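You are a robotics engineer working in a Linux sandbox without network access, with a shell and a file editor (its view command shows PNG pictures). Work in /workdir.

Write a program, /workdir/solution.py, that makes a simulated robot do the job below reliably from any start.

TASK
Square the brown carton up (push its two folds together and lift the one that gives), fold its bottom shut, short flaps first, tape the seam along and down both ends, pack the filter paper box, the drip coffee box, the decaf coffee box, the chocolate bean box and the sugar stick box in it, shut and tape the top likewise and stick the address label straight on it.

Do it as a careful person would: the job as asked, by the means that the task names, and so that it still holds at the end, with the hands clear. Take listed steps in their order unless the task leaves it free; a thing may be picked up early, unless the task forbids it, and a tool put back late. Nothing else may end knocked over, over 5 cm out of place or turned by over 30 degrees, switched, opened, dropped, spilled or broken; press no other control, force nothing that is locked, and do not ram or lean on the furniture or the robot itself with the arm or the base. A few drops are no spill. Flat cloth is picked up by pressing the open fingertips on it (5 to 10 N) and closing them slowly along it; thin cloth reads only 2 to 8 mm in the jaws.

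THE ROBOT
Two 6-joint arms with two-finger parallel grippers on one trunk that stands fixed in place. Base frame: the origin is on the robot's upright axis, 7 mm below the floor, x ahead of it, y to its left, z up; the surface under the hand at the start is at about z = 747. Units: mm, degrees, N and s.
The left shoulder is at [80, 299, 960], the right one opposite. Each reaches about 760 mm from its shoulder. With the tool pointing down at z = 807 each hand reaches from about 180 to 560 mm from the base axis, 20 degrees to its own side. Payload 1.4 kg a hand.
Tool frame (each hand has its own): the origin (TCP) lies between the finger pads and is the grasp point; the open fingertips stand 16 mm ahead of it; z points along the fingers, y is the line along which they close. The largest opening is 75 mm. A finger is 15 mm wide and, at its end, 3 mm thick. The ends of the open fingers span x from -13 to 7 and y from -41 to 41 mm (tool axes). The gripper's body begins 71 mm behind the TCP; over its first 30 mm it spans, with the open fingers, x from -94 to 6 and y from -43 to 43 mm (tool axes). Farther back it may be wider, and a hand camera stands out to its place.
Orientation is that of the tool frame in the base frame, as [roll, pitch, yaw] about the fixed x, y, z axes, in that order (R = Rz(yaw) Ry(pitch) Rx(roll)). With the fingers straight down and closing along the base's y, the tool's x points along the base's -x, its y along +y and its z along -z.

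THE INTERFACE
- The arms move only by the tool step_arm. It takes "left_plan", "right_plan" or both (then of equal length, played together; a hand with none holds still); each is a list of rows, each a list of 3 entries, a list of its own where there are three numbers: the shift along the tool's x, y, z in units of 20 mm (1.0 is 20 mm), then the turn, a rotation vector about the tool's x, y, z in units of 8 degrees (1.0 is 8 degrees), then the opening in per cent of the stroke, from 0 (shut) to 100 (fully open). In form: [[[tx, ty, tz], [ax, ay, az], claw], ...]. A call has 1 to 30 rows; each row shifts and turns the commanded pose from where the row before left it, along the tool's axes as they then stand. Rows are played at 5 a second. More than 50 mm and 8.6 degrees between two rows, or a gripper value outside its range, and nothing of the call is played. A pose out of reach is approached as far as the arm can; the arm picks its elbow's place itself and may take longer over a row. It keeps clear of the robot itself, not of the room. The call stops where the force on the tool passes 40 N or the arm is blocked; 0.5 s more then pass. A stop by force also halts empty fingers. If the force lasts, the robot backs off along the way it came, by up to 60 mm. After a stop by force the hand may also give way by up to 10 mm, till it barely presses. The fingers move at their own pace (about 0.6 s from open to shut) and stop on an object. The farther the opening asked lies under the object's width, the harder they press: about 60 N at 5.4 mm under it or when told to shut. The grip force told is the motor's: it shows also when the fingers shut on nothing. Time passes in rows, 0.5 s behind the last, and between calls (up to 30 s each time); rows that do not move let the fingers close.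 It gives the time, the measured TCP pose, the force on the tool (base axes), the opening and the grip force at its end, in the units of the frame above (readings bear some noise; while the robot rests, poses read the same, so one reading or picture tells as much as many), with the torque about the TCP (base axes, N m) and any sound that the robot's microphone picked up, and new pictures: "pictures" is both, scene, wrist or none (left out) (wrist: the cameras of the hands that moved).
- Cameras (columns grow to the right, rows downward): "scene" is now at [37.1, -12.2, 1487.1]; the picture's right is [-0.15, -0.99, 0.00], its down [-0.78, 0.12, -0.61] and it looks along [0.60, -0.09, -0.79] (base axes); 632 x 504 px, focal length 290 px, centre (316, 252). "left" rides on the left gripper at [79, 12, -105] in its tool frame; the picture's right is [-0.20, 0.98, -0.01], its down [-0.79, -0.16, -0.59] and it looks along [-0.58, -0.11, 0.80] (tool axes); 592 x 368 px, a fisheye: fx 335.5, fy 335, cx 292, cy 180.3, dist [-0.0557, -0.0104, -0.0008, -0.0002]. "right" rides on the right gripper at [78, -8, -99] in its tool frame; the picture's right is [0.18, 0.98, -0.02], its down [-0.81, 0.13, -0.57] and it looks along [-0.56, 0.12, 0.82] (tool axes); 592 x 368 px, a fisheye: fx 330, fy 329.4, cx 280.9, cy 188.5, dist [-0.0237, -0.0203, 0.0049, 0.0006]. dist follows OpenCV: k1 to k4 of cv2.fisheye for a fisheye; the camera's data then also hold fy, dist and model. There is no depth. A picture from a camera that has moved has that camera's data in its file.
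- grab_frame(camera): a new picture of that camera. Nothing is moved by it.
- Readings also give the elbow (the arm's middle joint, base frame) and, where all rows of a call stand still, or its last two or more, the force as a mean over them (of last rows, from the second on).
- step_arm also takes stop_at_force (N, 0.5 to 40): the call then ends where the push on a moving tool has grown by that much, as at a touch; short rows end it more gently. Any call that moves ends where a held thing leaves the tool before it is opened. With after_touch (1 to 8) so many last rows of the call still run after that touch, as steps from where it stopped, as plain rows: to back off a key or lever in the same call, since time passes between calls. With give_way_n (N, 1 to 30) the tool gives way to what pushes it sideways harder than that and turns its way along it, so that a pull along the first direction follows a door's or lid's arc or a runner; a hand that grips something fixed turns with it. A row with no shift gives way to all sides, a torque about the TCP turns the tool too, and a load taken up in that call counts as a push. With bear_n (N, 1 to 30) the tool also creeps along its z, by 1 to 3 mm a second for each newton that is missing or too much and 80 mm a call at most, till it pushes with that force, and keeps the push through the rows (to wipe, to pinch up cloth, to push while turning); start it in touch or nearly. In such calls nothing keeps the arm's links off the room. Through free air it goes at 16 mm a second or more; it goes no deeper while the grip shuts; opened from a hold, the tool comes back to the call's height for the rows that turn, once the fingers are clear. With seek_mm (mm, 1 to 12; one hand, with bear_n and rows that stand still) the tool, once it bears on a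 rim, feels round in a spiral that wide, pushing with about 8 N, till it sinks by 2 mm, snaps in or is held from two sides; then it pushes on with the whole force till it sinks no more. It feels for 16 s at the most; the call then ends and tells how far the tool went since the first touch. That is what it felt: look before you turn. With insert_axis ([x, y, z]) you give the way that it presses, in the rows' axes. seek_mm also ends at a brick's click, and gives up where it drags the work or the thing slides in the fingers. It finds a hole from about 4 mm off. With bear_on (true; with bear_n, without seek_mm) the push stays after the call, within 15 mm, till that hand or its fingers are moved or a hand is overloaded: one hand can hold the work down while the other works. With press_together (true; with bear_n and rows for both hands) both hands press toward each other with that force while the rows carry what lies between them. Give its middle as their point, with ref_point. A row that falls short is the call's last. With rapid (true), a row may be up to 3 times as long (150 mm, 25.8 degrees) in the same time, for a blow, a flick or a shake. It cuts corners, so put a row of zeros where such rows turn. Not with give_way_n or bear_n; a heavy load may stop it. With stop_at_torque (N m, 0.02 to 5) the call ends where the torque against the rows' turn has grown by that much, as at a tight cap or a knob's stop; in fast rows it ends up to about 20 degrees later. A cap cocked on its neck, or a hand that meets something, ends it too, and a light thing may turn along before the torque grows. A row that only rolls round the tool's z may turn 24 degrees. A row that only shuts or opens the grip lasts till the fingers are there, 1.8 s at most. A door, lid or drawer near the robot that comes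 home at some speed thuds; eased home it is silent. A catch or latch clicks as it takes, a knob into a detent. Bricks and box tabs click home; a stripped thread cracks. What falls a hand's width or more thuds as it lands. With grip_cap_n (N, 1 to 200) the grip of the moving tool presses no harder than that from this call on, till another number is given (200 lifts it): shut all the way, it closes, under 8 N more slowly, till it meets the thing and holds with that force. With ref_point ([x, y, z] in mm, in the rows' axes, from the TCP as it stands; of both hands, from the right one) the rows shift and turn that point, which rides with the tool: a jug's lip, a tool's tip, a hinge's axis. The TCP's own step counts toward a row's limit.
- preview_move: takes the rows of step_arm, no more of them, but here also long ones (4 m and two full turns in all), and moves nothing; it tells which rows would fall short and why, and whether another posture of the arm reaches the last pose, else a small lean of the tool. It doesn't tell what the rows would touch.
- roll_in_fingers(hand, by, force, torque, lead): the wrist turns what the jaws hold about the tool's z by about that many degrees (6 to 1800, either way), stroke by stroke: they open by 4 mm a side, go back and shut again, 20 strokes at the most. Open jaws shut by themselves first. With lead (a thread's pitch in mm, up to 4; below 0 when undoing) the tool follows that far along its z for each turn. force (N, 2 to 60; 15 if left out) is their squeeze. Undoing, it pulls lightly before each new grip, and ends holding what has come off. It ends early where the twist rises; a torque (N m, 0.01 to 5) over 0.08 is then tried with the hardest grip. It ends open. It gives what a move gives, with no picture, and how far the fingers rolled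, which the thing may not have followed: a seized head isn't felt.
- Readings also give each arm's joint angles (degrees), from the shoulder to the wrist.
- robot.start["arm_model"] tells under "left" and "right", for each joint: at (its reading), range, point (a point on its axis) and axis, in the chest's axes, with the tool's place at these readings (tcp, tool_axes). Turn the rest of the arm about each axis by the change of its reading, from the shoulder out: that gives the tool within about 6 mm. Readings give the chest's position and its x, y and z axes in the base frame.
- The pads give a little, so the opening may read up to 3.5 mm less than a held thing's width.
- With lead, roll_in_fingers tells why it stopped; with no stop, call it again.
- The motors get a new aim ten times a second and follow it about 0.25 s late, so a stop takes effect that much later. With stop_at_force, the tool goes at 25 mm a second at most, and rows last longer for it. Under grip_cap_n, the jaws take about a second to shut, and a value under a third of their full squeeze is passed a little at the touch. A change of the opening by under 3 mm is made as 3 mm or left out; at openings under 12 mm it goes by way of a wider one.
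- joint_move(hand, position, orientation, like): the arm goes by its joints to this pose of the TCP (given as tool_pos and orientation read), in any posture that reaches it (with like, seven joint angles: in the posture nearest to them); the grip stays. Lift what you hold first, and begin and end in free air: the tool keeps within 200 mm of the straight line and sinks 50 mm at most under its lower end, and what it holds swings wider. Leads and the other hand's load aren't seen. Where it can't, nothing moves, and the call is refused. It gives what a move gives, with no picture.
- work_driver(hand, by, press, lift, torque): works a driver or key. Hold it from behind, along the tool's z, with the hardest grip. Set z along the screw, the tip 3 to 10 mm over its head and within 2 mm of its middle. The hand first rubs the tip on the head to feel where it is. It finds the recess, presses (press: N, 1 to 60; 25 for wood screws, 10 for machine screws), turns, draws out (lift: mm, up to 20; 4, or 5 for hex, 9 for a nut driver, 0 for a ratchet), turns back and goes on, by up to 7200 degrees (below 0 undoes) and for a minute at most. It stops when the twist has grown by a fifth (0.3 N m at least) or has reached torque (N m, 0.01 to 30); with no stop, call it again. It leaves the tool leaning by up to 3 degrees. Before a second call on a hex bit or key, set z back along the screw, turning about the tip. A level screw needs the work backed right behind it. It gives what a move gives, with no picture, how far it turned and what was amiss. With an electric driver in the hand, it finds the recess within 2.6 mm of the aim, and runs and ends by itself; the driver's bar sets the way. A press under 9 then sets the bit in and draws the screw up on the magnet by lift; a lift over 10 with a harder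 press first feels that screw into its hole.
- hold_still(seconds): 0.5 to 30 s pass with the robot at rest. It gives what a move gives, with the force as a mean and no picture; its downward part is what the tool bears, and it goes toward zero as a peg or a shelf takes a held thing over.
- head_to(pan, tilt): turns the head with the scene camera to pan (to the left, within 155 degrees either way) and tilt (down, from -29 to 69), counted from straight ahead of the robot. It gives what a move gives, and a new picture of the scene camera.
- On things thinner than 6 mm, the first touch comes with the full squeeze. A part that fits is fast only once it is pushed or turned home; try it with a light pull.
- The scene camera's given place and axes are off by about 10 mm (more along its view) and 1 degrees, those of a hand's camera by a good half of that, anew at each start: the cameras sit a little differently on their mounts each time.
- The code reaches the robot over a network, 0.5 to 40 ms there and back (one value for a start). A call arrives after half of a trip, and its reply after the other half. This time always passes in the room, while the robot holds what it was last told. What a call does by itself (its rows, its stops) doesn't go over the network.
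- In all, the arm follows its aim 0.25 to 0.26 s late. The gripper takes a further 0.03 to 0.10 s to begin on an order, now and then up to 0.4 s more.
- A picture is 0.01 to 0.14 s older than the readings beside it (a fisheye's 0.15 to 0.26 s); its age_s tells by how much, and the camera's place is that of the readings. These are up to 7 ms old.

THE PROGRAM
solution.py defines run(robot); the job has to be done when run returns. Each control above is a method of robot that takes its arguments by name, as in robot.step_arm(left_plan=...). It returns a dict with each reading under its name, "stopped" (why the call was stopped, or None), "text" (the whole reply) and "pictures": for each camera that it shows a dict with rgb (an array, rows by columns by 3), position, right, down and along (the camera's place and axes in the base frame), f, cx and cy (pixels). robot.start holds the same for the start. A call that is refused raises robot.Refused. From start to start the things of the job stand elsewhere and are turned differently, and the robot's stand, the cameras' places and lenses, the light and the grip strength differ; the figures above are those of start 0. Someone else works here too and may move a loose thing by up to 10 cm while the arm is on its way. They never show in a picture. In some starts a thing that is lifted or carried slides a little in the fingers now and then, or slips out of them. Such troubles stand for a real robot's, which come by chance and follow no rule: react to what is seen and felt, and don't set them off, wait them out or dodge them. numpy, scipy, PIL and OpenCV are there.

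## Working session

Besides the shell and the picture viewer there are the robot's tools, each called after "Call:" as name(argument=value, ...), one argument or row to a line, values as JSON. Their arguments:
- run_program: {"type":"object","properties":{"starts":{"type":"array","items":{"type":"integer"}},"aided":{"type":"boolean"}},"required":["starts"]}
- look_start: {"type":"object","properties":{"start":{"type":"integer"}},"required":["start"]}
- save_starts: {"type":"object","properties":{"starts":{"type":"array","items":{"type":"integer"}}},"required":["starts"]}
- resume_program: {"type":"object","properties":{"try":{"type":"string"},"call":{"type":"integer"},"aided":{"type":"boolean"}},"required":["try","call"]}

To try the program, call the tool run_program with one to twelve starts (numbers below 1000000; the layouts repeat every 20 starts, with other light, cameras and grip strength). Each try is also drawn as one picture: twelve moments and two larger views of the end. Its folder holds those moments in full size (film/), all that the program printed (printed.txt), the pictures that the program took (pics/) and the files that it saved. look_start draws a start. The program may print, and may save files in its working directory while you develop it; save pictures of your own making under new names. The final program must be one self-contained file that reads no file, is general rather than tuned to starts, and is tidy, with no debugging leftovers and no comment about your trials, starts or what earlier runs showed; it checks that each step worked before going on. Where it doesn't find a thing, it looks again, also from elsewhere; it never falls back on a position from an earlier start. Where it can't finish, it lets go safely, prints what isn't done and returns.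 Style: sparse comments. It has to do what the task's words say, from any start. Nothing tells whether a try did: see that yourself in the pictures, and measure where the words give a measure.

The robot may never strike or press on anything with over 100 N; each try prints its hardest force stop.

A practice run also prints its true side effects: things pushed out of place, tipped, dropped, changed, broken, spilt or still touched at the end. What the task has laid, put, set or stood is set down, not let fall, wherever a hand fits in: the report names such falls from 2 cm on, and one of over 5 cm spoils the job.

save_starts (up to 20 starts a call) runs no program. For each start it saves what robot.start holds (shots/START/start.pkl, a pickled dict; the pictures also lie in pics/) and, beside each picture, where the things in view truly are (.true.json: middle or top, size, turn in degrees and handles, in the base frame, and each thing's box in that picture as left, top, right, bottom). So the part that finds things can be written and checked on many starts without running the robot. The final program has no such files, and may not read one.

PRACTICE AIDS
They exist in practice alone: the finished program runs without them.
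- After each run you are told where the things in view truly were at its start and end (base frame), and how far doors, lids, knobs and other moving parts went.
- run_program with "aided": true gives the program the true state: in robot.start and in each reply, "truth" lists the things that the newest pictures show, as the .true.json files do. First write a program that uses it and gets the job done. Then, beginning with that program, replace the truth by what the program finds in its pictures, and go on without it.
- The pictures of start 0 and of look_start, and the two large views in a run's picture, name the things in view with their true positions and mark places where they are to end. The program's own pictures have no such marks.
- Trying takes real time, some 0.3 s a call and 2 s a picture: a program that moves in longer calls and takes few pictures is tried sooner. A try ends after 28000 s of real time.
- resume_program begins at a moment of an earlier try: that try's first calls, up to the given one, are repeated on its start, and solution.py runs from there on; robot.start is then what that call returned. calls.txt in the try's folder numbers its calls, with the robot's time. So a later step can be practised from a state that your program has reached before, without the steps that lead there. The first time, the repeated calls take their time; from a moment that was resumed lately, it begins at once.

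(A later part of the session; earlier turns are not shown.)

```bash
cd /workdir && wc -l src/*.py && cat mk.sh && cat final.py && cat src/main.py
```

```text
   328 src/boxes.py
   192 src/calib.py
    51 src/cam.py
   290 src/fold.py
   143 src/kin.py
   203 src/label.py
   124 src/main.py
    95 src/move.py
   240 src/plan.py
   230 src/rig.py
   536 src/see.py
   316 src/tape.py
   113 src/things.py
  2861 total
#!/bin/bash
cd /workdir; cat $(for f in $(cat src/ORDER); do echo src/$f.py; done) exp/common.py exp/$1.py > solution.py; python3 lint.py solution.py; python3 dry.py $2 | tail -3; date +%H:%M
import re,sys
s=''.join(open('/workdir/src/%s.py'%f).read() for f in open('/workdir/src/ORDER').read().split())
dev=re.compile(r'\s*((v|b)?note\(|show\(|bstate\(|snap\(|cell\.dry_width)')
out=[l for l in s.split('\n') if not dev.match(l)]
for l in out:
    if re.search(r'\b((v|b)?note|show|bstate|snap)\(|dry_width',l): print('LEFT',l)
for l in s.split('\n'):
    if dev.match(l) and not all(dev.match(x) for x in l.split('; ')): print('MIXED',l)
open(sys.argv[1],'w').write('\n'.join(out))


def working_zone(cell):
    return [Block(spot(cell, 475, 80), (650, 460, 200))]


def make_room(cell):
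    find_things(cell)
    goal = squaring_spot(cell)
    for _ in range(4):
        swept = [flat_block(blend(cell.flat, goal, s)) for s in (0.25, 0.5, 0.75, 1)]
        swept = [Block(b.T, b.size + (45, 45, 200)) for b in swept] + [Block(goal @ pose((0, 140, 0)), (160, 120, 200))]
        if np.all(np.less(gap(cell.flat, goal), (16, 4))):
            break
        clear_boxes(cell, working_zone(cell) + swept, swept)
        drag_flat(cell, goal)
        cell.rest()
        see_flat(cell)
    clear_boxes(cell, working_zone(cell) + swept)


def square_carton(cell):
    if cell.carton is None or find_flat_in(cell, cell.look()) is not None:
        cell.carton = None
        make_room(cell)
        square_up(cell)
        cell.rest()
    if abs(see_carton(cell).shear) > 30:
        raise Trouble("the carton does not stay open")


def turn_bottom_up(cell):
    roll_carton(cell, 1)


def turn_top_up(cell):
    roll_carton(cell, 3)
    clear_boxes(cell, working_zone(cell))


def pack_boxes(cell):
    for name in BOXES:
        if name not in cell.packed:
            to_bench(cell, BENCH, lambda: cell.packed and packing_plan(cell, cell.carton, name)[0] > 6)
            pack_box(cell, name)


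def tape_seam(cell):
    end = cell.carton.turns // 2
    if cell.carton.flaps[end, 1] < 45:
        fold_flaps(cell)
    if not cell.taped[end]:
        to_bench(cell, SEALING)
        take_gun(cell)
        if cell.holding["right"]:
            pass_gun(cell, "right", "left")
        run_tape(cell)
        cell.taped[end] = True
        free_hands(cell)
    cell.taped[end] = seam_is_taped(cell)
    if not cell.taped[end]:
        raise Trouble("the tape does not cover the seam")


def take_stock(cell, hand):
    """Notes what a hand has lost, and lets go of what it has caught without meaning to."""
    name, width = cell.holding[hand], cell.opening(hand)
    if name == "label" or cell.arms[hand].width > 8 or name and width > 8:
        return
    if name and cell.carton and np.abs(apply(inv(cell.carton.place), cell.at(hand)[:3, 3])[:2]).max() < LONG:
        cell.lost_over_carton = name
    cell.hold(hand)
    cell.grip(hand, min(STROKE, width + 20), grip_cap_n=200)


def free_hands(cell):
    """Puts back whatever the hands hold, and a tape gun that has fallen, and parks them."""
    for hand in HANDS:
        take_stock(cell, hand)
        if cell.holding[hand] in (*BOXES, "fallen gun"):
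            put_back(cell, hand)
    cell.rest()
    if cell.gun_out and "gun" not in cell.holding.values():
        see_carton(cell)
        take_gun(cell)
    if cell.holding["left"] == "gun":
        pass_gun(cell, "left", "right")
    if cell.holding["right"] == "gun":
        return_gun(cell)
    cell.rest()


STEPS = [("look the table over", get_ready), ("make room", make_room), ("square the carton", square_carton),
         ("turn its bottom up", turn_bottom_up), ("fold the bottom", fold_flaps), ("tape the bottom", tape_seam),
         ("turn it top up", turn_top_up), ("pack the boxes", pack_boxes), ("fold the top", fold_flaps),
         ("tape the top", tape_seam), ("stick the label on", stick_label)]


def persist(cell, step, tries=7):
    done = False
    for attempt in range(tries + 1):
        cell.retrying = attempt > 0
        try:
            if attempt:
                free_hands(cell)
            if not done and attempt < tries:
                step(cell)
                done = True
                free_hands(cell)
            return done
        except Trouble as trouble:
            print("Trouble: %s." % trouble)
            note('TROUBLE', trouble, where())
    return False


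def run(robot):
    cell = Cell(robot)
    for i, (_, step) in enumerate(STEPS):
        if not persist(cell, step):
            persist(cell, lambda _: [put_back(cell, h) for h in HANDS if cell.holding[h] == "label"], 2)
            print("Not done: %s." % ", ".join(name for name, _ in STEPS[i:]))
            return
    print("The carton is packed, taped and labelled.")
```

```bash
cd /workdir && time ./mk.sh full 1 2>&1 | tail -15
```

```text
STEP 11 END call 463
STEP 11 END call 463
dry ok
18:27
real	1m19.179s
user	1m18.751s
sys	0m0.161s
```

```bash
cd /workdir && cat stands.py; for l in 5 6 7 8; do python3 stands.py $l; done
```

```text
import glob,json,pickle,sys,collections,numpy as np
R=collections.defaultdict(list)
for d in glob.glob('shots/*'):
    s=int(d[6:]);K={t['name']:t for c in ('scene','left','right') for t in json.load(open(f'{d}/pics/000_{c}.true.json'))['things']}
    st=pickle.load(open(d+'/start.pkl','rb'));k=K.get('brown carton inside')
    if k is None: R[s%20].append((s,None,None,None));continue
    R[s%20].append((s,tuple(int(round(x,-1)) for x in k['top'][:2])+(round(k['yaw']),),round(k['top'][2]),np.round(st['right_tool_pos']).astype(int).tolist()))
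for l in sorted(R):
    if len(sys.argv)>1 and str(l) not in sys.argv[1:]: continue
    g=collections.defaultdict(list)
    for s,p,z,r in sorted(R[l],key=lambda r:r[2] or 0): g[p].append(f'{s}:{z}' if len(sys.argv)>1 else str((z or 800)-800))
    print(l,' | '.join(f'{p} {" ".join(v)}' for p,v in g.items()))
5 (400, 10, -103) 765:814 5:816 745:816 725:819 105:824 705:828 | (370, 110, -103) 125:823
6 (420, 170, -81) 746:809 106:810 706:811 | (370, 70, -81) 126:816 766:819 | (320, 20, -81) 6:823 726:824
7 (490, 240, -117) 7:812 127:812 747:813 | (490, 90, -117) 767:819 727:821 707:826 | (390, 90, -117) 107:824
8 (460, 190, -115) 728:810 128:812 748:812 8:813 108:814 768:818 | (460, 140, -115) 788:821 708:826
```

Call:
run_program(
  starts=[346,356,349,107,125,126,707,708,726,767,131,133],
  aided=true,
)

```text
start 346: the program ran to its end; ended at 1583 s after 889 calls; force stops 0; side effects: none; picture: runs/091_start346/film.png
truly, at the start (base frame, mm): brown carton middle [467.0, 176.0, 732.0], turned -81.0 degrees; filter paper box middle [714.0, 453.0, 744.0], turned 68.0 degrees; brown carton inside top [423.0, 169.0, 809.0], turned -81.0 degrees; drip coffee box middle [353.0, 403.0, 750.0], turned 71.0 degrees; decaf coffee box middle [588.0, 429.0, 750.0], turned 80.0 degrees; chocolate bean box middle [659.0, 97.0, 747.0], turned -75.0 degrees; sugar stick box middle [469.0, 497.0, 745.0], turned -88.0 degrees; address label middle [425.0, -294.0, 805.0], turned -118.0 degrees; label feeder middle [455.0, -309.0, 768.0], turned -118.0 degrees; roast sample tin middle [429.0, -624.0, 761.0], turned -91.0 degrees; riser knob middle [519.0, -621.0, 739.0], turned -91.0 degrees; brown carton left bottom flap middle [377.0, 198.0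, 738.0], turned to 0.0 degrees (shut 90.0, open 0.0); red tape gun middle [499.0, -134.0, 759.0], turned -10.0 degrees; riser post middle [604.0, -629.0, 792.0], turned -91.0 degrees; brown carton left wall middle [461.0, 211.0, 738.0], turned to 2.0 degrees (shut 90.0, open 0.0); roast sample tin middle [428.0, -699.0, 761.0], turned -91.0 degrees
truly, at the end (base frame, mm): brown carton middle [567.0, 99.0, 783.0], turned -93.0 degrees; roast sample tin middle [429.0, -624.0, 761.0], turned -91.0 degrees; label feeder middle [455.0, -309.0, 768.0], turned -118.0 degrees; roast sample tin middle [428.0, -699.0, 761.0], turned -91.0 degrees; riser knob middle [519.0, -621.0, 739.0], turned -91.0 degrees; roast sample tin middle [426.0, -774.0, 761.0], turned -91.0 degrees; brown carton left wall middle [497.0, 217.0, 783.0], turned to 91.1 degrees (shut 90.0, open 0.0); brown carton left top flap middle [494.0, 179.0, 829.0], turned to 90.0 degrees (shut 90.0, open 0.0)
truly, parts that move: brown carton left bottom flap turns from 90 (shut) to 0 (open) degrees: 0 at the start, 0 to 164.2 on the way, 90 at the end; brown carton left wall turns from 90 (shut) to 0 (open) degrees: 2 at the start, 2 to 134.4 on the way, 91.1 at the end; brown carton front bottom flap turns from 90 (shut) to 0 (open) degrees: 0 at the start, -4.6 to 90.7 on the way, 90.1 at the end; brown carton left top flap turns from 90 (shut) to 0 (open) degrees: 0 at the start, 0 to 110.3 on the way, 90 at the end; brown carton back bottom flap turns from 90 (shut) to 0 (open) degrees: 0 at the start, -1.4 to 90.8 on the way, 90 at the end; brown carton back wall turns from 90 (shut) to 0 (open) degrees: 178 at the start, 45.6 to 178 on the way, 88.9 at the end; brown carton front top flap turns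 from 90 (shut) to 0 (open) degrees: 0 at the start, -0.2 to 90.3 on the way, 90.2 at the end; brown carton back top flap turns from 90 (shut) to 0 (open) degrees: 0 at the start, 0 to 90.3 on the way, 90.3 at the end
Trouble: stopped in row 4 (left hand): the held thing left the tool; the commanded pose is now the measured one.

start 356: the program ran to its end; ended at 1689 s after 958 calls; force stops 0; side effects: none; picture: runs/091_start356/film.png
truly, at the start (base frame, mm): brown carton middle [514.0, 74.0, 737.0], turned -101.0 degrees; filter paper box middle [467.0, 252.0, 750.0], turned -142.0 degrees; brown carton inside top [470.0, 82.0, 814.0], turned -101.0 degrees; drip coffee box middle [695.0, 86.0, 756.0], turned -82.0 degrees; decaf coffee box middle [611.0, 336.0, 756.0], turned 14.0 degrees; chocolate bean box middle [472.0, 468.0, 753.0], turned -146.0 degrees; sugar stick box middle [672.0, 237.0, 751.0], turned 15.0 degrees; address label middle [592.0, -439.0, 811.0], turned -75.0 degrees; brown carton back bottom flap middle [399.0, -57.0, 746.0], turned to 0.0 degrees (shut 90.0, open 0.0); brown carton right bottom flap middle [396.0, -92.0, 740.0], turned to -0.0 degrees (shut 90.0, open 0.0); brown carton back wall middle [486.0, -73.0, 746.0], turned to 178.0 degrees (shut 90.0, open 0.0); brown carton front bottom flap middle [426.0, 90.0, 737.0], turned to 0.0 degrees (shut 90.0, open 0.0); brown carton left bottom flap middle [436.0, 124.0, 744.0], turned to 0.0 degrees (shut 90.0, open 0.0); slate coaster middle [520.0, 703.0, 740.0], turned -37.0 degrees; red tape gun middle [492.0, -253.0, 765.0], turned -7.0 degrees; brown carton left wall middle [520.0, 109.0, 744.0], turned to 2.0 degrees (shut 90.0, open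 0.0)
truly, at the end (base frame, mm): brown carton middle [564.0, 101.0, 788.0], turned -92.0 degrees; address label middle [460.0, 99.0, 840.0], turned 0.0 degrees; roast sample tin middle [471.0, -737.0, 767.0], turned -90.0 degrees; red tape gun middle [498.0, -252.0, 765.0], turned -5.0 degrees
truly, parts that move: brown carton back bottom flap turns from 90 (shut) to 0 (open) degrees: 0 at the start, -1.4 to 90.8 on the way, 90 at the end; brown carton right bottom flap turns from 90 (shut) to 0 (open) degrees: -0 at the start, -0 to 168.6 on the way, 89.7 at the end; brown carton back wall turns from 90 (shut) to 0 (open) degrees: 178 at the start, 45 to 178 on the way, 89 at the end; brown carton front bottom flap turns from 90 (shut) to 0 (open) degrees: 0 at the start, -5.7 to 90.8 on the way, 90 at the end; brown carton left bottom flap turns from 90 (shut) to 0 (open) degrees: 0 at the start, 0 to 163.1 on the way, 89.9 at the end; brown carton left wall turns from 90 (shut) to 0 (open) degrees: 2 at the start, 2 to 135 on the way, 91 at the end; brown carton back top flap turns from 90 (shut) to 0 (open) degrees: 0 at the start, 0 to 90.3 on the way, 90.3 at the end; brown carton left top flap turns from 90 (shut) to 0 (open) degrees: 0 at the start, 0 to 111.1 on the way, 90 at the end
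Trouble: stopped in row 6 (left hand): the held thing left the tool; the commanded pose is now the measured one.
Trouble: stopped in row 6 (left hand): the held thing left the tool; the commanded pose is now the measured one.

start 349: the program ran to its end; ended at 1665 s after 945 calls; force stops 0; side effects: none; picture: runs/091_start349/film.png
truly, at the start (base frame, mm): brown carton middle [366.0, 93.0, 748.0], turned -99.0 degrees; filter paper box middle [404.0, 397.0, 760.0], turned -178.0 degrees; brown carton inside top [322.0, 100.0, 824.0], turned -99.0 degrees; drip coffee box middle [315.0, 480.0, 766.0], turned -75.0 degrees; decaf coffee box middle [260.0, 307.0, 766.0], turned -156.0 degrees; chocolate bean box middle [590.0, 344.0, 763.0], turned 56.0 degrees; sugar stick box middle [449.0, 294.0, 761.0], turned -65.0 degrees; address label middle [419.0, -400.0, 821.0], turned -72.0 degrees; brown carton back bottom flap middle [255.0, -41.0, 757.0], turned to 0.0 degrees (shut 90.0, open 0.0); brown carton back wall middle [342.0, -55.0, 757.0], turned to 178.0 degrees (shut 90.0, open 0.0); brown carton front bottom flap middle [278.0, 107.0, 748.0], turned to 0.0 degrees (shut 90.0, open 0.0); brown carton left bottom flap middle [288.0, 141.0, 754.0], turned to 0.0 degrees (shut 90.0, open 0.0); brown carton back top flap middle [430.0, -69.0, 757.0], turned to 0.0 degrees (shut 90.0, open 0.0); brown carton left wall middle [372.0, 128.0, 754.0], turned to 2.0 degrees (shut 90.0, open 0.0); brown carton front top flap middle [454.0, 79.0, 748.0], turned to 0.0 degrees (shut 90.0, open 0.0); brown carton left top flap middle [455.0, 114.0, 754.0], turned to 0.0 degrees (shut 90.0, open 0.0)
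truly, at the end (base frame, mm): brown carton middle [562.0, 98.0, 798.0], turned -94.0 degrees; address label middle [457.0, 99.0, 851.0], turned -5.0 degrees; label feeder middle [450.0, -389.0, 783.0], turned -72.0 degrees; roast sample tin middle [408.0, -715.0, 777.0], turned -87.0 degrees; slate coaster middle [313.0, 777.0, 750.0], turned -36.0 degrees; brown carton left wall middle [494.0, 217.0, 798.0], turned to 91.0 degrees (shut 90.0, open 0.0); roast sample tin middle [412.0, -790.0, 777.0], turned -87.0 degrees; brown carton left top flap middle [490.0, 179.0, 845.0], turned to 89.9 degrees (shut 90.0, open 0.0)
truly, parts that move: brown carton back bottom flap turns from 90 (shut) to 0 (open) degrees: 0 at the start, -1.4 to 90.6 on the way, 90 at the end; brown carton back wall turns from 90 (shut) to 0 (open) degrees: 178 at the start, 45 to 178 on the way, 89 at the end; brown carton front bottom flap turns from 90 (shut) to 0 (open) degrees: 0 at the start, -4.3 to 90.6 on the way, 90 at the end; brown carton left bottom flap turns from 90 (shut) to 0 (open) degrees: 0 at the start, 0 to 163.6 on the way, 89.7 at the end; brown carton back top flap turns from 90 (shut) to 0 (open) degrees: 0 at the start, -0.2 to 90.3 on the way, 90.2 at the end; brown carton left wall turns from 90 (shut) to 0 (open) degrees: 2 at the start, 2 to 135 on the way, 91 at the end; brown carton front top flap turns from 90 (shut) to 0 (open) degrees: 0 at the start, -0.4 to 90.3 on the way, 90.2 at the end; brown carton left top flap turns from 90 (shut) to 0 (open) degrees: 0 at the start, 0 to 111.1 on the way, 89.9 at the end
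Trouble: the chocolate bean box is not where it was.
Trouble: stopped in row 5 (left hand): the held thing left the tool; the commanded pose is now the measured one.
Trouble: stopped in row 9 (right hand): the held thing left the tool; the commanded pose is now the measured one.

start 107: the program ran to its end; ended at 1684 s after 958 calls; force stops 0; side effects: none; picture: runs/091_start107/film.png
truly, at the start (base frame, mm): brown carton middle [433.0, 73.0, 747.0], turned -117.0 degrees; filter paper box middle [432.0, 443.0, 759.0], turned 11.0 degrees; brown carton inside top [394.0, 94.0, 824.0], turned -117.0 degrees; drip coffee box middle [262.0, 181.0, 765.0], turned 91.0 degrees; decaf coffee box middle [448.0, 301.0, 765.0], turned -42.0 degrees; chocolate bean box middle [318.0, 423.0, 762.0], turned -76.0 degrees; sugar stick box middle [617.0, 412.0, 760.0], turned -6.0 degrees; address label middle [316.0, -454.0, 820.0], turned -100.0 degrees; brown carton back bottom flap middle [286.0, -19.0, 756.0], turned to 0.0 degrees (shut 90.0, open 0.0); brown carton right bottom flap middle [273.0, -52.0, 750.0], turned to -0.0 degrees (shut 90.0, open 0.0); brown carton back wall middle [365.0, -60.0, 756.0], turned to 178.0 degrees (shut 90.0, open 0.0); brown carton front bottom flap middle [354.0, 114.0, 747.0], turned to 0.0 degrees (shut 90.0, open 0.0); slate coaster middle [383.0, 688.0, 749.0], turned 25.0 degrees; brown carton back top flap middle [443.0, -101.0, 756.0], turned to 0.0 degrees (shut 90.0, open 0.0); brown carton left bottom flap middle [374.0, 143.0, 753.0], turned to 0.0 degrees (shut 90.0, open 0.0); brown carton left wall middle [449.0, 104.0, 753.0], turned to 2.0 degrees (shut 90.0, open 0.0)
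truly, at the end (base frame, mm): brown carton middle [562.0, 100.0, 798.0], turned -94.0 degrees; label feeder middle [348.0, -460.0, 783.0], turned -100.0 degrees; slate coaster middle [383.0, 688.0, 749.0], turned 25.0 degrees; red tape gun middle [458.0, -290.0, 774.0], turned -20.0 degrees; brown carton left wall middle [492.0, 218.0, 798.0], turned to 91.1 degrees (shut 90.0, open 0.0); brown carton left top flap middle [489.0, 180.0, 844.0], turned to 90.0 degrees (shut 90.0, open 0.0)
truly, parts that move: brown carton back bottom flap turns from 90 (shut) to 0 (open) degrees: 0 at the start, -1.4 to 90.6 on the way, 90 at the end; brown carton right bottom flap turns from 90 (shut) to 0 (open) degrees: -0 at the start, -0 to 168.9 on the way, 89.7 at the end; brown carton back wall turns from 90 (shut) to 0 (open) degrees: 178 at the start, 45 to 178 on the way, 88.9 at the end; brown carton front bottom flap turns from 90 (shut) to 0 (open) degrees: 0 at the start, -5.2 to 90.6 on the way, 90 at the end; brown carton back top flap turns from 90 (shut) to 0 (open) degrees: 0 at the start, 0 to 90.3 on the way, 90.3 at the end; brown carton left bottom flap turns from 90 (shut) to 0 (open) degrees: 0 at the start, 0 to 163.3 on the way, 89.9 at the end; brown carton left wall turns from 90 (shut) to 0 (open) degrees: 2 at the start, 2 to 111 on the way, 91.1 at the end; brown carton front top flap turns from 90 (shut) to 0 (open) degrees: 0 at the start, -0.1 to 90.3 on the way, 90.2 at the end
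Trouble: stopped in row 9 (left hand): the held thing left the tool; the commanded pose is now the measured one.
Trouble: the chocolate bean box does not go down into its place.
Trouble: stopped in row 11 (left hand): the held thing left the tool; the commanded pose is now the measured one.

start 125: the program ran to its end; ended at 1649 s after 926 calls; force stops 0; side effects: none; picture: runs/091_start125/film.png
truly, at the start (base frame, mm): filter paper box middle [680.0, 321.0, 758.0], turned 69.0 degrees; brown carton inside top [367.0, 112.0, 823.0], turned -103.0 degrees; drip coffee box middle [343.0, 291.0, 764.0], turned -86.0 degrees; decaf coffee box middle [473.0, 336.0, 764.0], turned 34.0 degrees; chocolate bean box middle [635.0, 135.0, 761.0], turned 59.0 degrees; sugar stick box middle [591.0, 24.0, 759.0], turned 164.0 degrees; address label middle [415.0, -429.0, 819.0], turned -120.0 degrees; brown carton back bottom flap middle [291.0, -24.0, 755.0], turned to 0.0 degrees (shut 90.0, open 0.0); brown carton back wall middle [378.0, -44.0, 755.0], turned to 178.0 degrees (shut 90.0, open 0.0); brown carton left bottom flap middle [336.0, 155.0, 753.0], turned to 0.0 degrees (shut 90.0, open 0.0); brown carton back top flap middle [464.0, -64.0, 755.0], turned to 0.0 degrees (shut 90.0, open 0.0); brown carton front bottom flap middle [324.0, 122.0, 746.0], turned to 0.0 degrees (shut 90.0, open 0.0); brown carton left wall middle [419.0, 136.0, 753.0], turned to 2.0 degrees (shut 90.0, open 0.0); red tape gun middle [449.0, -255.0, 773.0], turned -12.0 degrees; brown carton left top flap middle [501.0, 117.0, 753.0], turned to 0.0 degrees (shut 90.0, open 0.0); brown carton front top flap middle [497.0, 82.0, 746.0], turned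 to 0.0 degrees (shut 90.0, open 0.0)
truly, at the end (base frame, mm): brown carton middle [566.0, 92.0, 797.0], turned -96.0 degrees; address label middle [462.0, 99.0, 849.0], turned -6.0 degrees; label feeder middle [444.0, -446.0, 782.0], turned -120.0 degrees; roast sample tin middle [290.0, -715.0, 775.0], turned -97.0 degrees; riser knob middle [380.0, -722.0, 753.0], turned -97.0 degrees; roast sample tin middle [281.0, -790.0, 775.0], turned -97.0 degrees; riser post middle [463.0, -739.0, 806.0], turned -97.0 degrees; red tape gun middle [450.0, -251.0, 773.0], turned -10.0 degrees; brown carton left wall middle [502.0, 214.0, 797.0], turned to 91.2 degrees (shut 90.0, open 0.0); riser post middle [458.0, -787.0, 806.0], turned -97.0 degrees; brown carton left top flap middle [497.0, 176.0, 843.0], turned to 89.9 degrees (shut 90.0, open 0.0); roast sample tin middle [272.0, -864.0, 775.0], turned -97.0 degrees
truly, parts that move: brown carton back bottom flap turns from 90 (shut) to 0 (open) degrees: 0 at the start, -2 to 90.6 on the way, 90 at the end; brown carton back wall turns from 90 (shut) to 0 (open) degrees: 178 at the start, 45 to 178 on the way, 88.8 at the end; brown carton left bottom flap turns from 90 (shut) to 0 (open) degrees: 0 at the start, 0 to 165.5 on the way, 90 at the end; brown carton back top flap turns from 90 (shut) to 0 (open) degrees: 0 at the start, -0.2 to 90.3 on the way, 90.2 at the end; brown carton front bottom flap turns from 90 (shut) to 0 (open) degrees: 0 at the start, -4.8 to 90.6 on the way, 90 at the end; brown carton left wall turns from 90 (shut) to 0 (open) degrees: 2 at the start, 2 to 107.9 on the way, 91.2 at the end; brown carton left top flap turns from 90 (shut) to 0 (open) degrees: 0 at the start, 0 to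 111.8 on the way, 89.9 at the end; brown carton front top flap turns from 90 (shut) to 0 (open) degrees: 0 at the start, -0.3 to 90.3 on the way, 90.2 at the end
Trouble: the drip coffee box is not where it was.

start 126: the program ran to its end; ended at 1559 s after 890 calls; force stops 0; side effects: none; picture: runs/091_start126/film.png
truly, at the start (base frame, mm): brown carton middle [415.0, 77.0, 739.0], turned -81.0 degrees; filter paper box middle [663.0, 354.0, 751.0], turned 68.0 degrees; brown carton inside top [371.0, 70.0, 816.0], turned -81.0 degrees; drip coffee box middle [302.0, 304.0, 757.0], turned 71.0 degrees; decaf coffee box middle [536.0, 330.0, 757.0], turned 80.0 degrees; chocolate bean box middle [607.0, -2.0, 754.0], turned -75.0 degrees; sugar stick box middle [418.0, 398.0, 752.0], turned -88.0 degrees; address label middle [374.0, -393.0, 812.0], turned -118.0 degrees; label feeder middle [403.0, -408.0, 775.0], turned -118.0 degrees; red tape gun middle [447.0, -233.0, 766.0], turned -10.0 degrees; brown carton right bottom flap middle [359.0, -119.0, 742.0], turned to -0.0 degrees (shut 90.0, open 0.0); roast sample tin middle [378.0, -723.0, 768.0], turned -91.0 degrees; brown carton back bottom flap middle [350.0, -85.0, 748.0], turned to 0.0 degrees (shut 90.0, open 0.0); slate coaster middle [433.0, 709.0, 741.0], turned 44.0 degrees; brown carton right wall middle [443.0, -106.0, 742.0], turned to 2.0 degrees (shut 90.0, open 0.0); riser knob middle [468.0, -720.0, 746.0], turned -91.0 degrees
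truly, at the end (base frame, mm): brown carton middle [569.0, 100.0, 790.0], turned -93.0 degrees; address label middle [463.0, 100.0, 842.0], turned -6.0 degrees; label feeder middle [403.0, -408.0, 775.0], turned -118.0 degrees; roast sample tin middle [378.0, -723.0, 768.0], turned -91.0 degrees; slate coaster middle [433.0, 709.0, 741.0], turned 44.0 degrees; roast sample tin middle [376.0, -798.0, 768.0], turned -91.0 degrees; red tape gun middle [449.0, -233.0, 766.0], turned -8.0 degrees; riser knob middle [468.0, -720.0, 746.0], turned -91.0 degrees; brown carton left wall middle [499.0, 217.0, 790.0], turned to 91.2 degrees (shut 90.0, open 0.0); brown carton left top flap middle [496.0, 179.0, 836.0], turned to 90.0 degrees (shut 90.0, open 0.0)
truly, parts that move: brown carton right bottom flap turns from 90 (shut) to 0 (open) degrees: -0 at the start, -0 to 168.5 on the way, 89.8 at the end; brown carton back bottom flap turns from 90 (shut) to 0 (open) degrees: 0 at the start, -1.5 to 90.7 on the way, 90 at the end; brown carton right wall turns from 90 (shut) to 0 (open) degrees: 2 at the start, 2 to 135 on the way, 91.2 at the end; brown carton left wall turns from 90 (shut) to 0 (open) degrees: 2 at the start, 2 to 135 on the way, 91.2 at the end; brown carton left bottom flap turns from 90 (shut) to 0 (open) degrees: 0 at the start, 0 to 162.7 on the way, 90 at the end; brown carton left top flap turns from 90 (shut) to 0 (open) degrees: 0 at the start, 0 to 109.3 on the way, 90 at the end; brown carton front bottom flap turns from 90 (shut) to 0 (open) degrees: 0 at the start, -0.4 to 90.8 on the way, 90.1 at the end; brown carton front top flap turns from 90 (shut) to 0 (open) degrees: 0 at the start, -0.1 to 90.3 on the way, 90.2 at the end

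start 707: the program ran to its end; ended at 715 s after 374 calls; force stops 0; side effects: mo carton front bottom is still touched; picture: runs/091_start707/film.png
truly, at the start (base frame, mm): filter paper box middle [532.0, 443.0, 761.0], turned 11.0 degrees; brown carton inside top [494.0, 94.0, 826.0], turned -117.0 degrees; drip coffee box middle [362.0, 181.0, 767.0], turned 91.0 degrees; decaf coffee box middle [548.0, 301.0, 767.0], turned -42.0 degrees; chocolate bean box middle [418.0, 423.0, 764.0], turned -76.0 degrees; sugar stick box middle [717.0, 412.0, 762.0], turned -6.0 degrees; address label middle [416.0, -454.0, 822.0], turned -100.0 degrees; brown carton right bottom flap middle [373.0, -52.0, 752.0], turned to -0.0 degrees (shut 90.0, open 0.0); brown carton back bottom flap middle [386.0, -19.0, 758.0], turned to 0.0 degrees (shut 90.0, open 0.0); brown carton back wall middle [465.0, -60.0, 758.0], turned to 178.0 degrees (shut 90.0, open 0.0); brown carton front bottom flap middle [454.0, 114.0, 749.0], turned to 0.0 degrees (shut 90.0, open 0.0); brown carton back top flap middle [543.0, -101.0, 758.0], turned to 0.0 degrees (shut 90.0, open 0.0); brown carton left bottom flap middle [474.0, 143.0, 756.0], turned to 0.0 degrees (shut 90.0, open 0.0); brown carton left wall middle [549.0, 104.0, 756.0], turned to 2.0 degrees (shut 90.0, open 0.0); slate coaster middle [483.0, 689.0, 751.0], turned 25.0 degrees; brown carton left top flap middle [625.0, 65.0, 756.0], turned to 0.0 degrees (shut 90.0, open 0.0)
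truly, at the end (base frame, mm): brown carton middle [408.0, 100.0, 874.0], turned -93.0 degrees; filter paper box middle [532.0, 443.0, 761.0], turned 11.0 degrees; brown carton inside top [485.0, 96.0, 918.0], turned -93.0 degrees; drip coffee box middle [398.0, 515.0, 767.0], turned -179.0 degrees; decaf coffee box middle [506.0, 357.0, 767.0], turned 15.0 degrees; chocolate bean box middle [352.0, 420.0, 764.0], turned -73.0 degrees; address label middle [416.0, -454.0, 822.0], turned -100.0 degrees; brown carton front bottom flap middle [446.0, 98.0, 924.0], turned to 90.6 degrees (shut 90.0, open 0.0); brown carton right bottom flap middle [479.0, 25.0, 914.0], turned to 100.3 degrees (shut 90.0, open 0.0); brown carton back bottom flap middle [524.0, 100.0, 924.0], turned to 90.4 degrees (shut 90.0, open 0.0); brown carton right wall middle [479.0, -13.0, 874.0], turned to 92.3 degrees (shut 90.0, open 0.0); brown carton back wall middle [562.0, 98.0, 874.0], turned to 87.7 degrees (shut 90.0, open 0.0); brown carton front top flap middle [408.0, 100.0, 785.0], turned to 0.3 degrees (shut 90.0, open 0.0); brown carton right top flap middle [479.0, -13.0, 789.0], turned to -0.0 degrees (shut 90.0, open 0.0); red tape gun middle [477.0, -144.0, 775.0], turned 144.0 degrees; label feeder middle [448.0, -459.0, 785.0], turned -100.0 degrees
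truly, parts that move: brown carton right bottom flap turns from 90 (shut) to 0 (open) degrees: -0 at the start, -0 to 168.5 on the way, 100.3 at the end; brown carton back bottom flap turns from 90 (shut) to 0 (open) degrees: 0 at the start, -1.5 to 90.6 on the way, 90.4 at the end; brown carton back wall turns from 90 (shut) to 0 (open) degrees: 178 at the start, 45 to 178 on the way, 87.7 at the end; brown carton front bottom flap turns from 90 (shut) to 0 (open) degrees: 0 at the start, -1.2 to 90.6 on the way, 90.6 at the end; brown carton back top flap turns from 90 (shut) to 0 (open) degrees: 0 at the start, -0.3 to 0.9 on the way, 0.1 at the end; brown carton left bottom flap turns from 90 (shut) to 0 (open) degrees: 0 at the start, 0 to 163.5 on the way, 96.3 at the end; brown carton left wall turns from 90 (shut) to 0 (open) degrees: 2 at the start, 2 to 110.4 on the way, 92.4 at the end; brown carton left top flap turns from 90 (shut) to 0 (open) degrees: 0 at the start, 0 to 0 on the way, -0 at the end
Trouble: stopped in row 6 (right hand): the held thing left the tool; the commanded pose is now the measured one.
Trouble: stopped in row 5 (left hand): the held thing left the tool; the commanded pose is now the measured one.
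Trouble: the left arm finds no free way.
Trouble: the left arm finds no free way.
Trouble: an arm fell short of its goal.
Trouble: the left arm finds no free way.

start 708: the program ran to its end; ended at 1749 s after 928 calls; force stops 0; side effects: none; picture: runs/091_start708/film.png
truly, at the start (base frame, mm): filter paper box middle [657.0, -17.0, 762.0], turned 79.0 degrees; brown carton inside top [455.0, 143.0, 826.0], turned -115.0 degrees; drip coffee box middle [442.0, 455.0, 768.0], turned -165.0 degrees; decaf coffee box middle [717.0, 367.0, 768.0], turned -49.0 degrees; chocolate bean box middle [690.0, 193.0, 765.0], turned 107.0 degrees; sugar stick box middle [381.0, 359.0, 763.0], turned 69.0 degrees; address label middle [367.0, -433.0, 823.0], turned -115.0 degrees; label feeder middle [397.0, -447.0, 785.0], turned -115.0 degrees; brown carton left bottom flap middle [434.0, 192.0, 756.0], turned to 0.0 degrees (shut 90.0, open 0.0); brown carton front bottom flap middle [415.0, 161.0, 750.0], turned to 0.0 degrees (shut 90.0, open 0.0); red tape gun middle [463.0, -267.0, 777.0], turned -16.0 degrees; brown carton left wall middle [511.0, 156.0, 756.0], turned to 2.0 degrees (shut 90.0, open 0.0); brown carton back bottom flap middle [353.0, 25.0, 759.0], turned to 0.0 degrees (shut 90.0, open 0.0); brown carton right bottom flap middle [341.0, -8.0, 752.0], turned to -0.0 degrees (shut 90.0, open 0.0); brown carton back wall middle [433.0, -12.0, 759.0], turned to 178.0 degrees (shut 90.0, open 0.0); brown carton left top flap middle [588.0, 120.0, 756.0], turned to 0.0 degrees (shut 90.0, open 0.0)
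truly, at the end (base frame, mm): brown carton middle [564.0, 99.0, 800.0], turned -93.0 degrees; brown carton inside top [488.0, 103.0, 756.0], turned -93.0 degrees; label feeder middle [397.0, -447.0, 785.0], turned -115.0 degrees; roast sample tin middle [421.0, -752.0, 779.0], turned -92.0 degrees; red tape gun middle [469.0, -264.0, 777.0], turned -13.0 degrees; brown carton left wall middle [493.0, 216.0, 800.0], turned to 91.1 degrees (shut 90.0, open 0.0); brown carton left top flap middle [490.0, 178.0, 847.0], turned to 90.0 degrees (shut 90.0, open 0.0)
truly, parts that move: brown carton left bottom flap turns from 90 (shut) to 0 (open) degrees: 0 at the start, 0 to 166.4 on the way, 90 at the end; brown carton front bottom flap turns from 90 (shut) to 0 (open) degrees: 0 at the start, -3.8 to 90.6 on the way, 90.1 at the end; brown carton left wall turns from 90 (shut) to 0 (open) degrees: 2 at the start, 2 to 135 on the way, 91.1 at the end; brown carton back bottom flap turns from 90 (shut) to 0 (open) degrees: 0 at the start, -1.4 to 90.7 on the way, 90.1 at the end; brown carton right bottom flap turns from 90 (shut) to 0 (open) degrees: -0 at the start, -0 to 169.2 on the way, 89.8 at the end; brown carton back wall turns from 90 (shut) to 0 (open) degrees: 178 at the start, 45 to 178 on the way, 88.9 at the end; brown carton left top flap turns from 90 (shut) to 0 (open) degrees: 0 at the start, 0 to 110.1 on the way, 90 at the end; brown carton right wall turns from 90 (shut) to 0 (open) degrees: 2 at the start, 2 to 135 on the way, 91.1 at the end
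Trouble: the filter paper box is not where it was.
Trouble: stopped in row 4 (left hand): the held thing left the tool; the commanded pose is now the measured one.

start 726: the program ran to its end; ended at 1595 s after 896 calls; force stops 0; side effects: none; picture: runs/091_start726/film.png
truly, at the start (base frame, mm): brown carton middle [364.0, 27.0, 747.0], turned -81.0 degrees; filter paper box middle [612.0, 305.0, 759.0], turned 68.0 degrees; brown carton inside top [320.0, 21.0, 824.0], turned -81.0 degrees; drip coffee box middle [251.0, 254.0, 765.0], turned 71.0 degrees; decaf coffee box middle [486.0, 280.0, 765.0], turned 80.0 degrees; chocolate bean box middle [557.0, -51.0, 762.0], turned -75.0 degrees; sugar stick box middle [367.0, 349.0, 760.0], turned -88.0 degrees; address label middle [323.0, -442.0, 821.0], turned -118.0 degrees; label feeder middle [352.0, -458.0, 783.0], turned -118.0 degrees; red tape gun middle [396.0, -282.0, 774.0], turned -10.0 degrees; slate coaster middle [382.0, 659.0, 749.0], turned 44.0 degrees; brown carton right bottom flap middle [308.0, -168.0, 750.0], turned to -0.0 degrees (shut 90.0, open 0.0); brown carton back bottom flap middle [299.0, -134.0, 756.0], turned to 0.0 degrees (shut 90.0, open 0.0); brown carton right wall middle [392.0, -156.0, 750.0], turned to 2.0 degrees (shut 90.0, open 0.0); brown carton back wall middle [387.0, -121.0, 756.0], turned to 178.0 degrees (shut 90.0, open 0.0); roast sample tin middle [326.0, -772.0, 776.0], turned -91.0 degrees
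truly, at the end (base frame, mm): brown carton middle [566.0, 102.0, 798.0], turned -92.0 degrees; address label middle [463.0, 100.0, 850.0], turned -3.0 degrees; label feeder middle [352.0, -458.0, 783.0], turned -118.0 degrees; slate coaster middle [382.0, 659.0, 749.0], turned 44.0 degrees; red tape gun middle [401.0, -279.0, 774.0], turned -8.0 degrees; roast sample tin middle [326.0, -772.0, 776.0], turned -91.0 degrees; riser knob middle [417.0, -770.0, 754.0], turned -91.0 degrees; brown carton left wall middle [494.0, 218.0, 798.0], turned to 91.1 degrees (shut 90.0, open 0.0); brown carton left top flap middle [492.0, 180.0, 845.0], turned to 90.0 degrees (shut 90.0, open 0.0); roast sample tin middle [325.0, -847.0, 776.0], turned -91.0 degrees
truly, parts that move: brown carton right bottom flap turns from 90 (shut) to 0 (open) degrees: -0 at the start, -0 to 168.9 on the way, 89.7 at the end; brown carton back bottom flap turns from 90 (shut) to 0 (open) degrees: 0 at the start, -1.4 to 90.6 on the way, 90.1 at the end; brown carton right wall turns from 90 (shut) to 0 (open) degrees: 2 at the start, 2 to 109 on the way, 91.1 at the end; brown carton back wall turns from 90 (shut) to 0 (open) degrees: 178 at the start, 45 to 178 on the way, 88.9 at the end; brown carton left wall turns from 90 (shut) to 0 (open) degrees: 2 at the start, 2 to 135 on the way, 91.1 at the end; brown carton left top flap turns from 90 (shut) to 0 (open) degrees: 0 at the start, 0 to 110.2 on the way, 90 at the end; brown carton left bottom flap turns from 90 (shut) to 0 (open) degrees: 0 at the start, 0 to 165.5 on the way, 89.9 at the end; brown carton front top flap turns from 90 (shut) to 0 (open) degrees: 0 at the start, -0.4 to 90.3 on the way, 90.2 at the end

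start 767: the program ran to its end; ended at 1639 s after 901 calls; force stops 0; side effects: none; picture: runs/091_start767/film.png
truly, at the start (base frame, mm): filter paper box middle [532.0, 443.0, 754.0], turned 11.0 degrees; brown carton inside top [494.0, 94.0, 819.0], turned -117.0 degrees; drip coffee box middle [362.0, 181.0, 760.0], turned 91.0 degrees; decaf coffee box middle [548.0, 301.0, 760.0], turned -42.0 degrees; chocolate bean box middle [418.0, 423.0, 757.0], turned -76.0 degrees; sugar stick box middle [717.0, 412.0, 755.0], turned -6.0 degrees; address label middle [416.0, -454.0, 816.0], turned -100.0 degrees; brown carton right bottom flap middle [373.0, -52.0, 745.0], turned to -0.0 degrees (shut 90.0, open 0.0); brown carton back bottom flap middle [386.0, -19.0, 751.0], turned to 0.0 degrees (shut 90.0, open 0.0); brown carton back wall middle [465.0, -60.0, 751.0], turned to 178.0 degrees (shut 90.0, open 0.0); brown carton front bottom flap middle [454.0, 114.0, 742.0], turned to 0.0 degrees (shut 90.0, open 0.0); brown carton back top flap middle [543.0, -101.0, 751.0], turned to 0.0 degrees (shut 90.0, open 0.0); brown carton left bottom flap middle [474.0, 143.0, 749.0], turned to 0.0 degrees (shut 90.0, open 0.0); brown carton left wall middle [549.0, 104.0, 749.0], turned to 2.0 degrees (shut 90.0, open 0.0); slate coaster middle [483.0, 689.0, 744.0], turned 25.0 degrees; brown carton front top flap middle [612.0, 32.0, 742.0], turned to 0.0 degrees (shut 90.0, open 0.0)
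truly, at the end (base frame, mm): brown carton middle [564.0, 99.0, 793.0], turned -93.0 degrees; address label middle [460.0, 100.0, 845.0], turned -3.0 degrees; label feeder middle [448.0, -459.0, 778.0], turned -100.0 degrees; slate coaster middle [483.0, 689.0, 744.0], turned 25.0 degrees; brown carton left wall middle [494.0, 217.0, 793.0], turned to 91.2 degrees (shut 90.0, open 0.0); brown carton left top flap middle [491.0, 179.0, 840.0], turned to 90.0 degrees (shut 90.0, open 0.0); roast sample tin middle [479.0, -760.0, 771.0], turned -90.0 degrees
truly, parts that move: brown carton right bottom flap turns from 90 (shut) to 0 (open) degrees: -0 at the start, -0 to 167.9 on the way, 89.7 at the end; brown carton back bottom flap turns from 90 (shut) to 0 (open) degrees: 0 at the start, -1.5 to 90.6 on the way, 90 at the end; brown carton back wall turns from 90 (shut) to 0 (open) degrees: 178 at the start, 45 to 178 on the way, 88.8 at the end; brown carton front bottom flap turns from 90 (shut) to 0 (open) degrees: 0 at the start, -1.2 to 90.6 on the way, 90.1 at the end; brown carton back top flap turns from 90 (shut) to 0 (open) degrees: 0 at the start, -0.3 to 90.3 on the way, 90.3 at the end; brown carton left bottom flap turns from 90 (shut) to 0 (open) degrees: 0 at the start, 0 to 167.4 on the way, 89.9 at the end; brown carton left wall turns from 90 (shut) to 0 (open) degrees: 2 at the start, 2 to 108.5 on the way, 91.2 at the end; brown carton front top flap turns from 90 (shut) to 0 (open) degrees: 0 at the start, -0.4 to 90.3 on the way, 90.2 at the end

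start 131: the program ran to its end; ended at 1553 s after 889 calls; force stops 0; side effects: none; picture: runs/091_start131/film.png
truly, at the start (base frame, mm): brown carton middle [444.0, 29.0, 747.0], turned -73.0 degrees; filter paper box middle [346.0, 245.0, 760.0], turned -111.0 degrees; brown carton inside top [401.0, 16.0, 824.0], turned -73.0 degrees; drip coffee box middle [657.0, 179.0, 766.0], turned -15.0 degrees; decaf coffee box middle [597.0, 368.0, 766.0], turned -159.0 degrees; chocolate bean box middle [489.0, 391.0, 763.0], turned 97.0 degrees; sugar stick box middle [518.0, 215.0, 761.0], turned 179.0 degrees; address label middle [537.0, -470.0, 821.0], turned -102.0 degrees; brown carton front bottom flap middle [359.0, 2.0, 747.0], turned to 0.0 degrees (shut 90.0, open 0.0); brown carton back bottom flap middle [403.0, -141.0, 757.0], turned to 0.0 degrees (shut 90.0, open 0.0); brown carton left bottom flap middle [352.0, 37.0, 754.0], turned to 0.0 degrees (shut 90.0, open 0.0); brown carton back wall middle [488.0, -115.0, 757.0], turned to 178.0 degrees (shut 90.0, open 0.0); brown carton left wall middle [434.0, 62.0, 754.0], turned to 2.0 degrees (shut 90.0, open 0.0); brown carton front top flap middle [529.0, 55.0, 747.0], turned to 0.0 degrees (shut 90.0, open 0.0); brown carton left top flap middle [515.0, 87.0, 754.0], turned to 0.0 degrees (shut 90.0, open 0.0); brown carton back top flap middle [573.0, -88.0, 757.0], turned to 0.0 degrees (shut 90.0, open 0.0)
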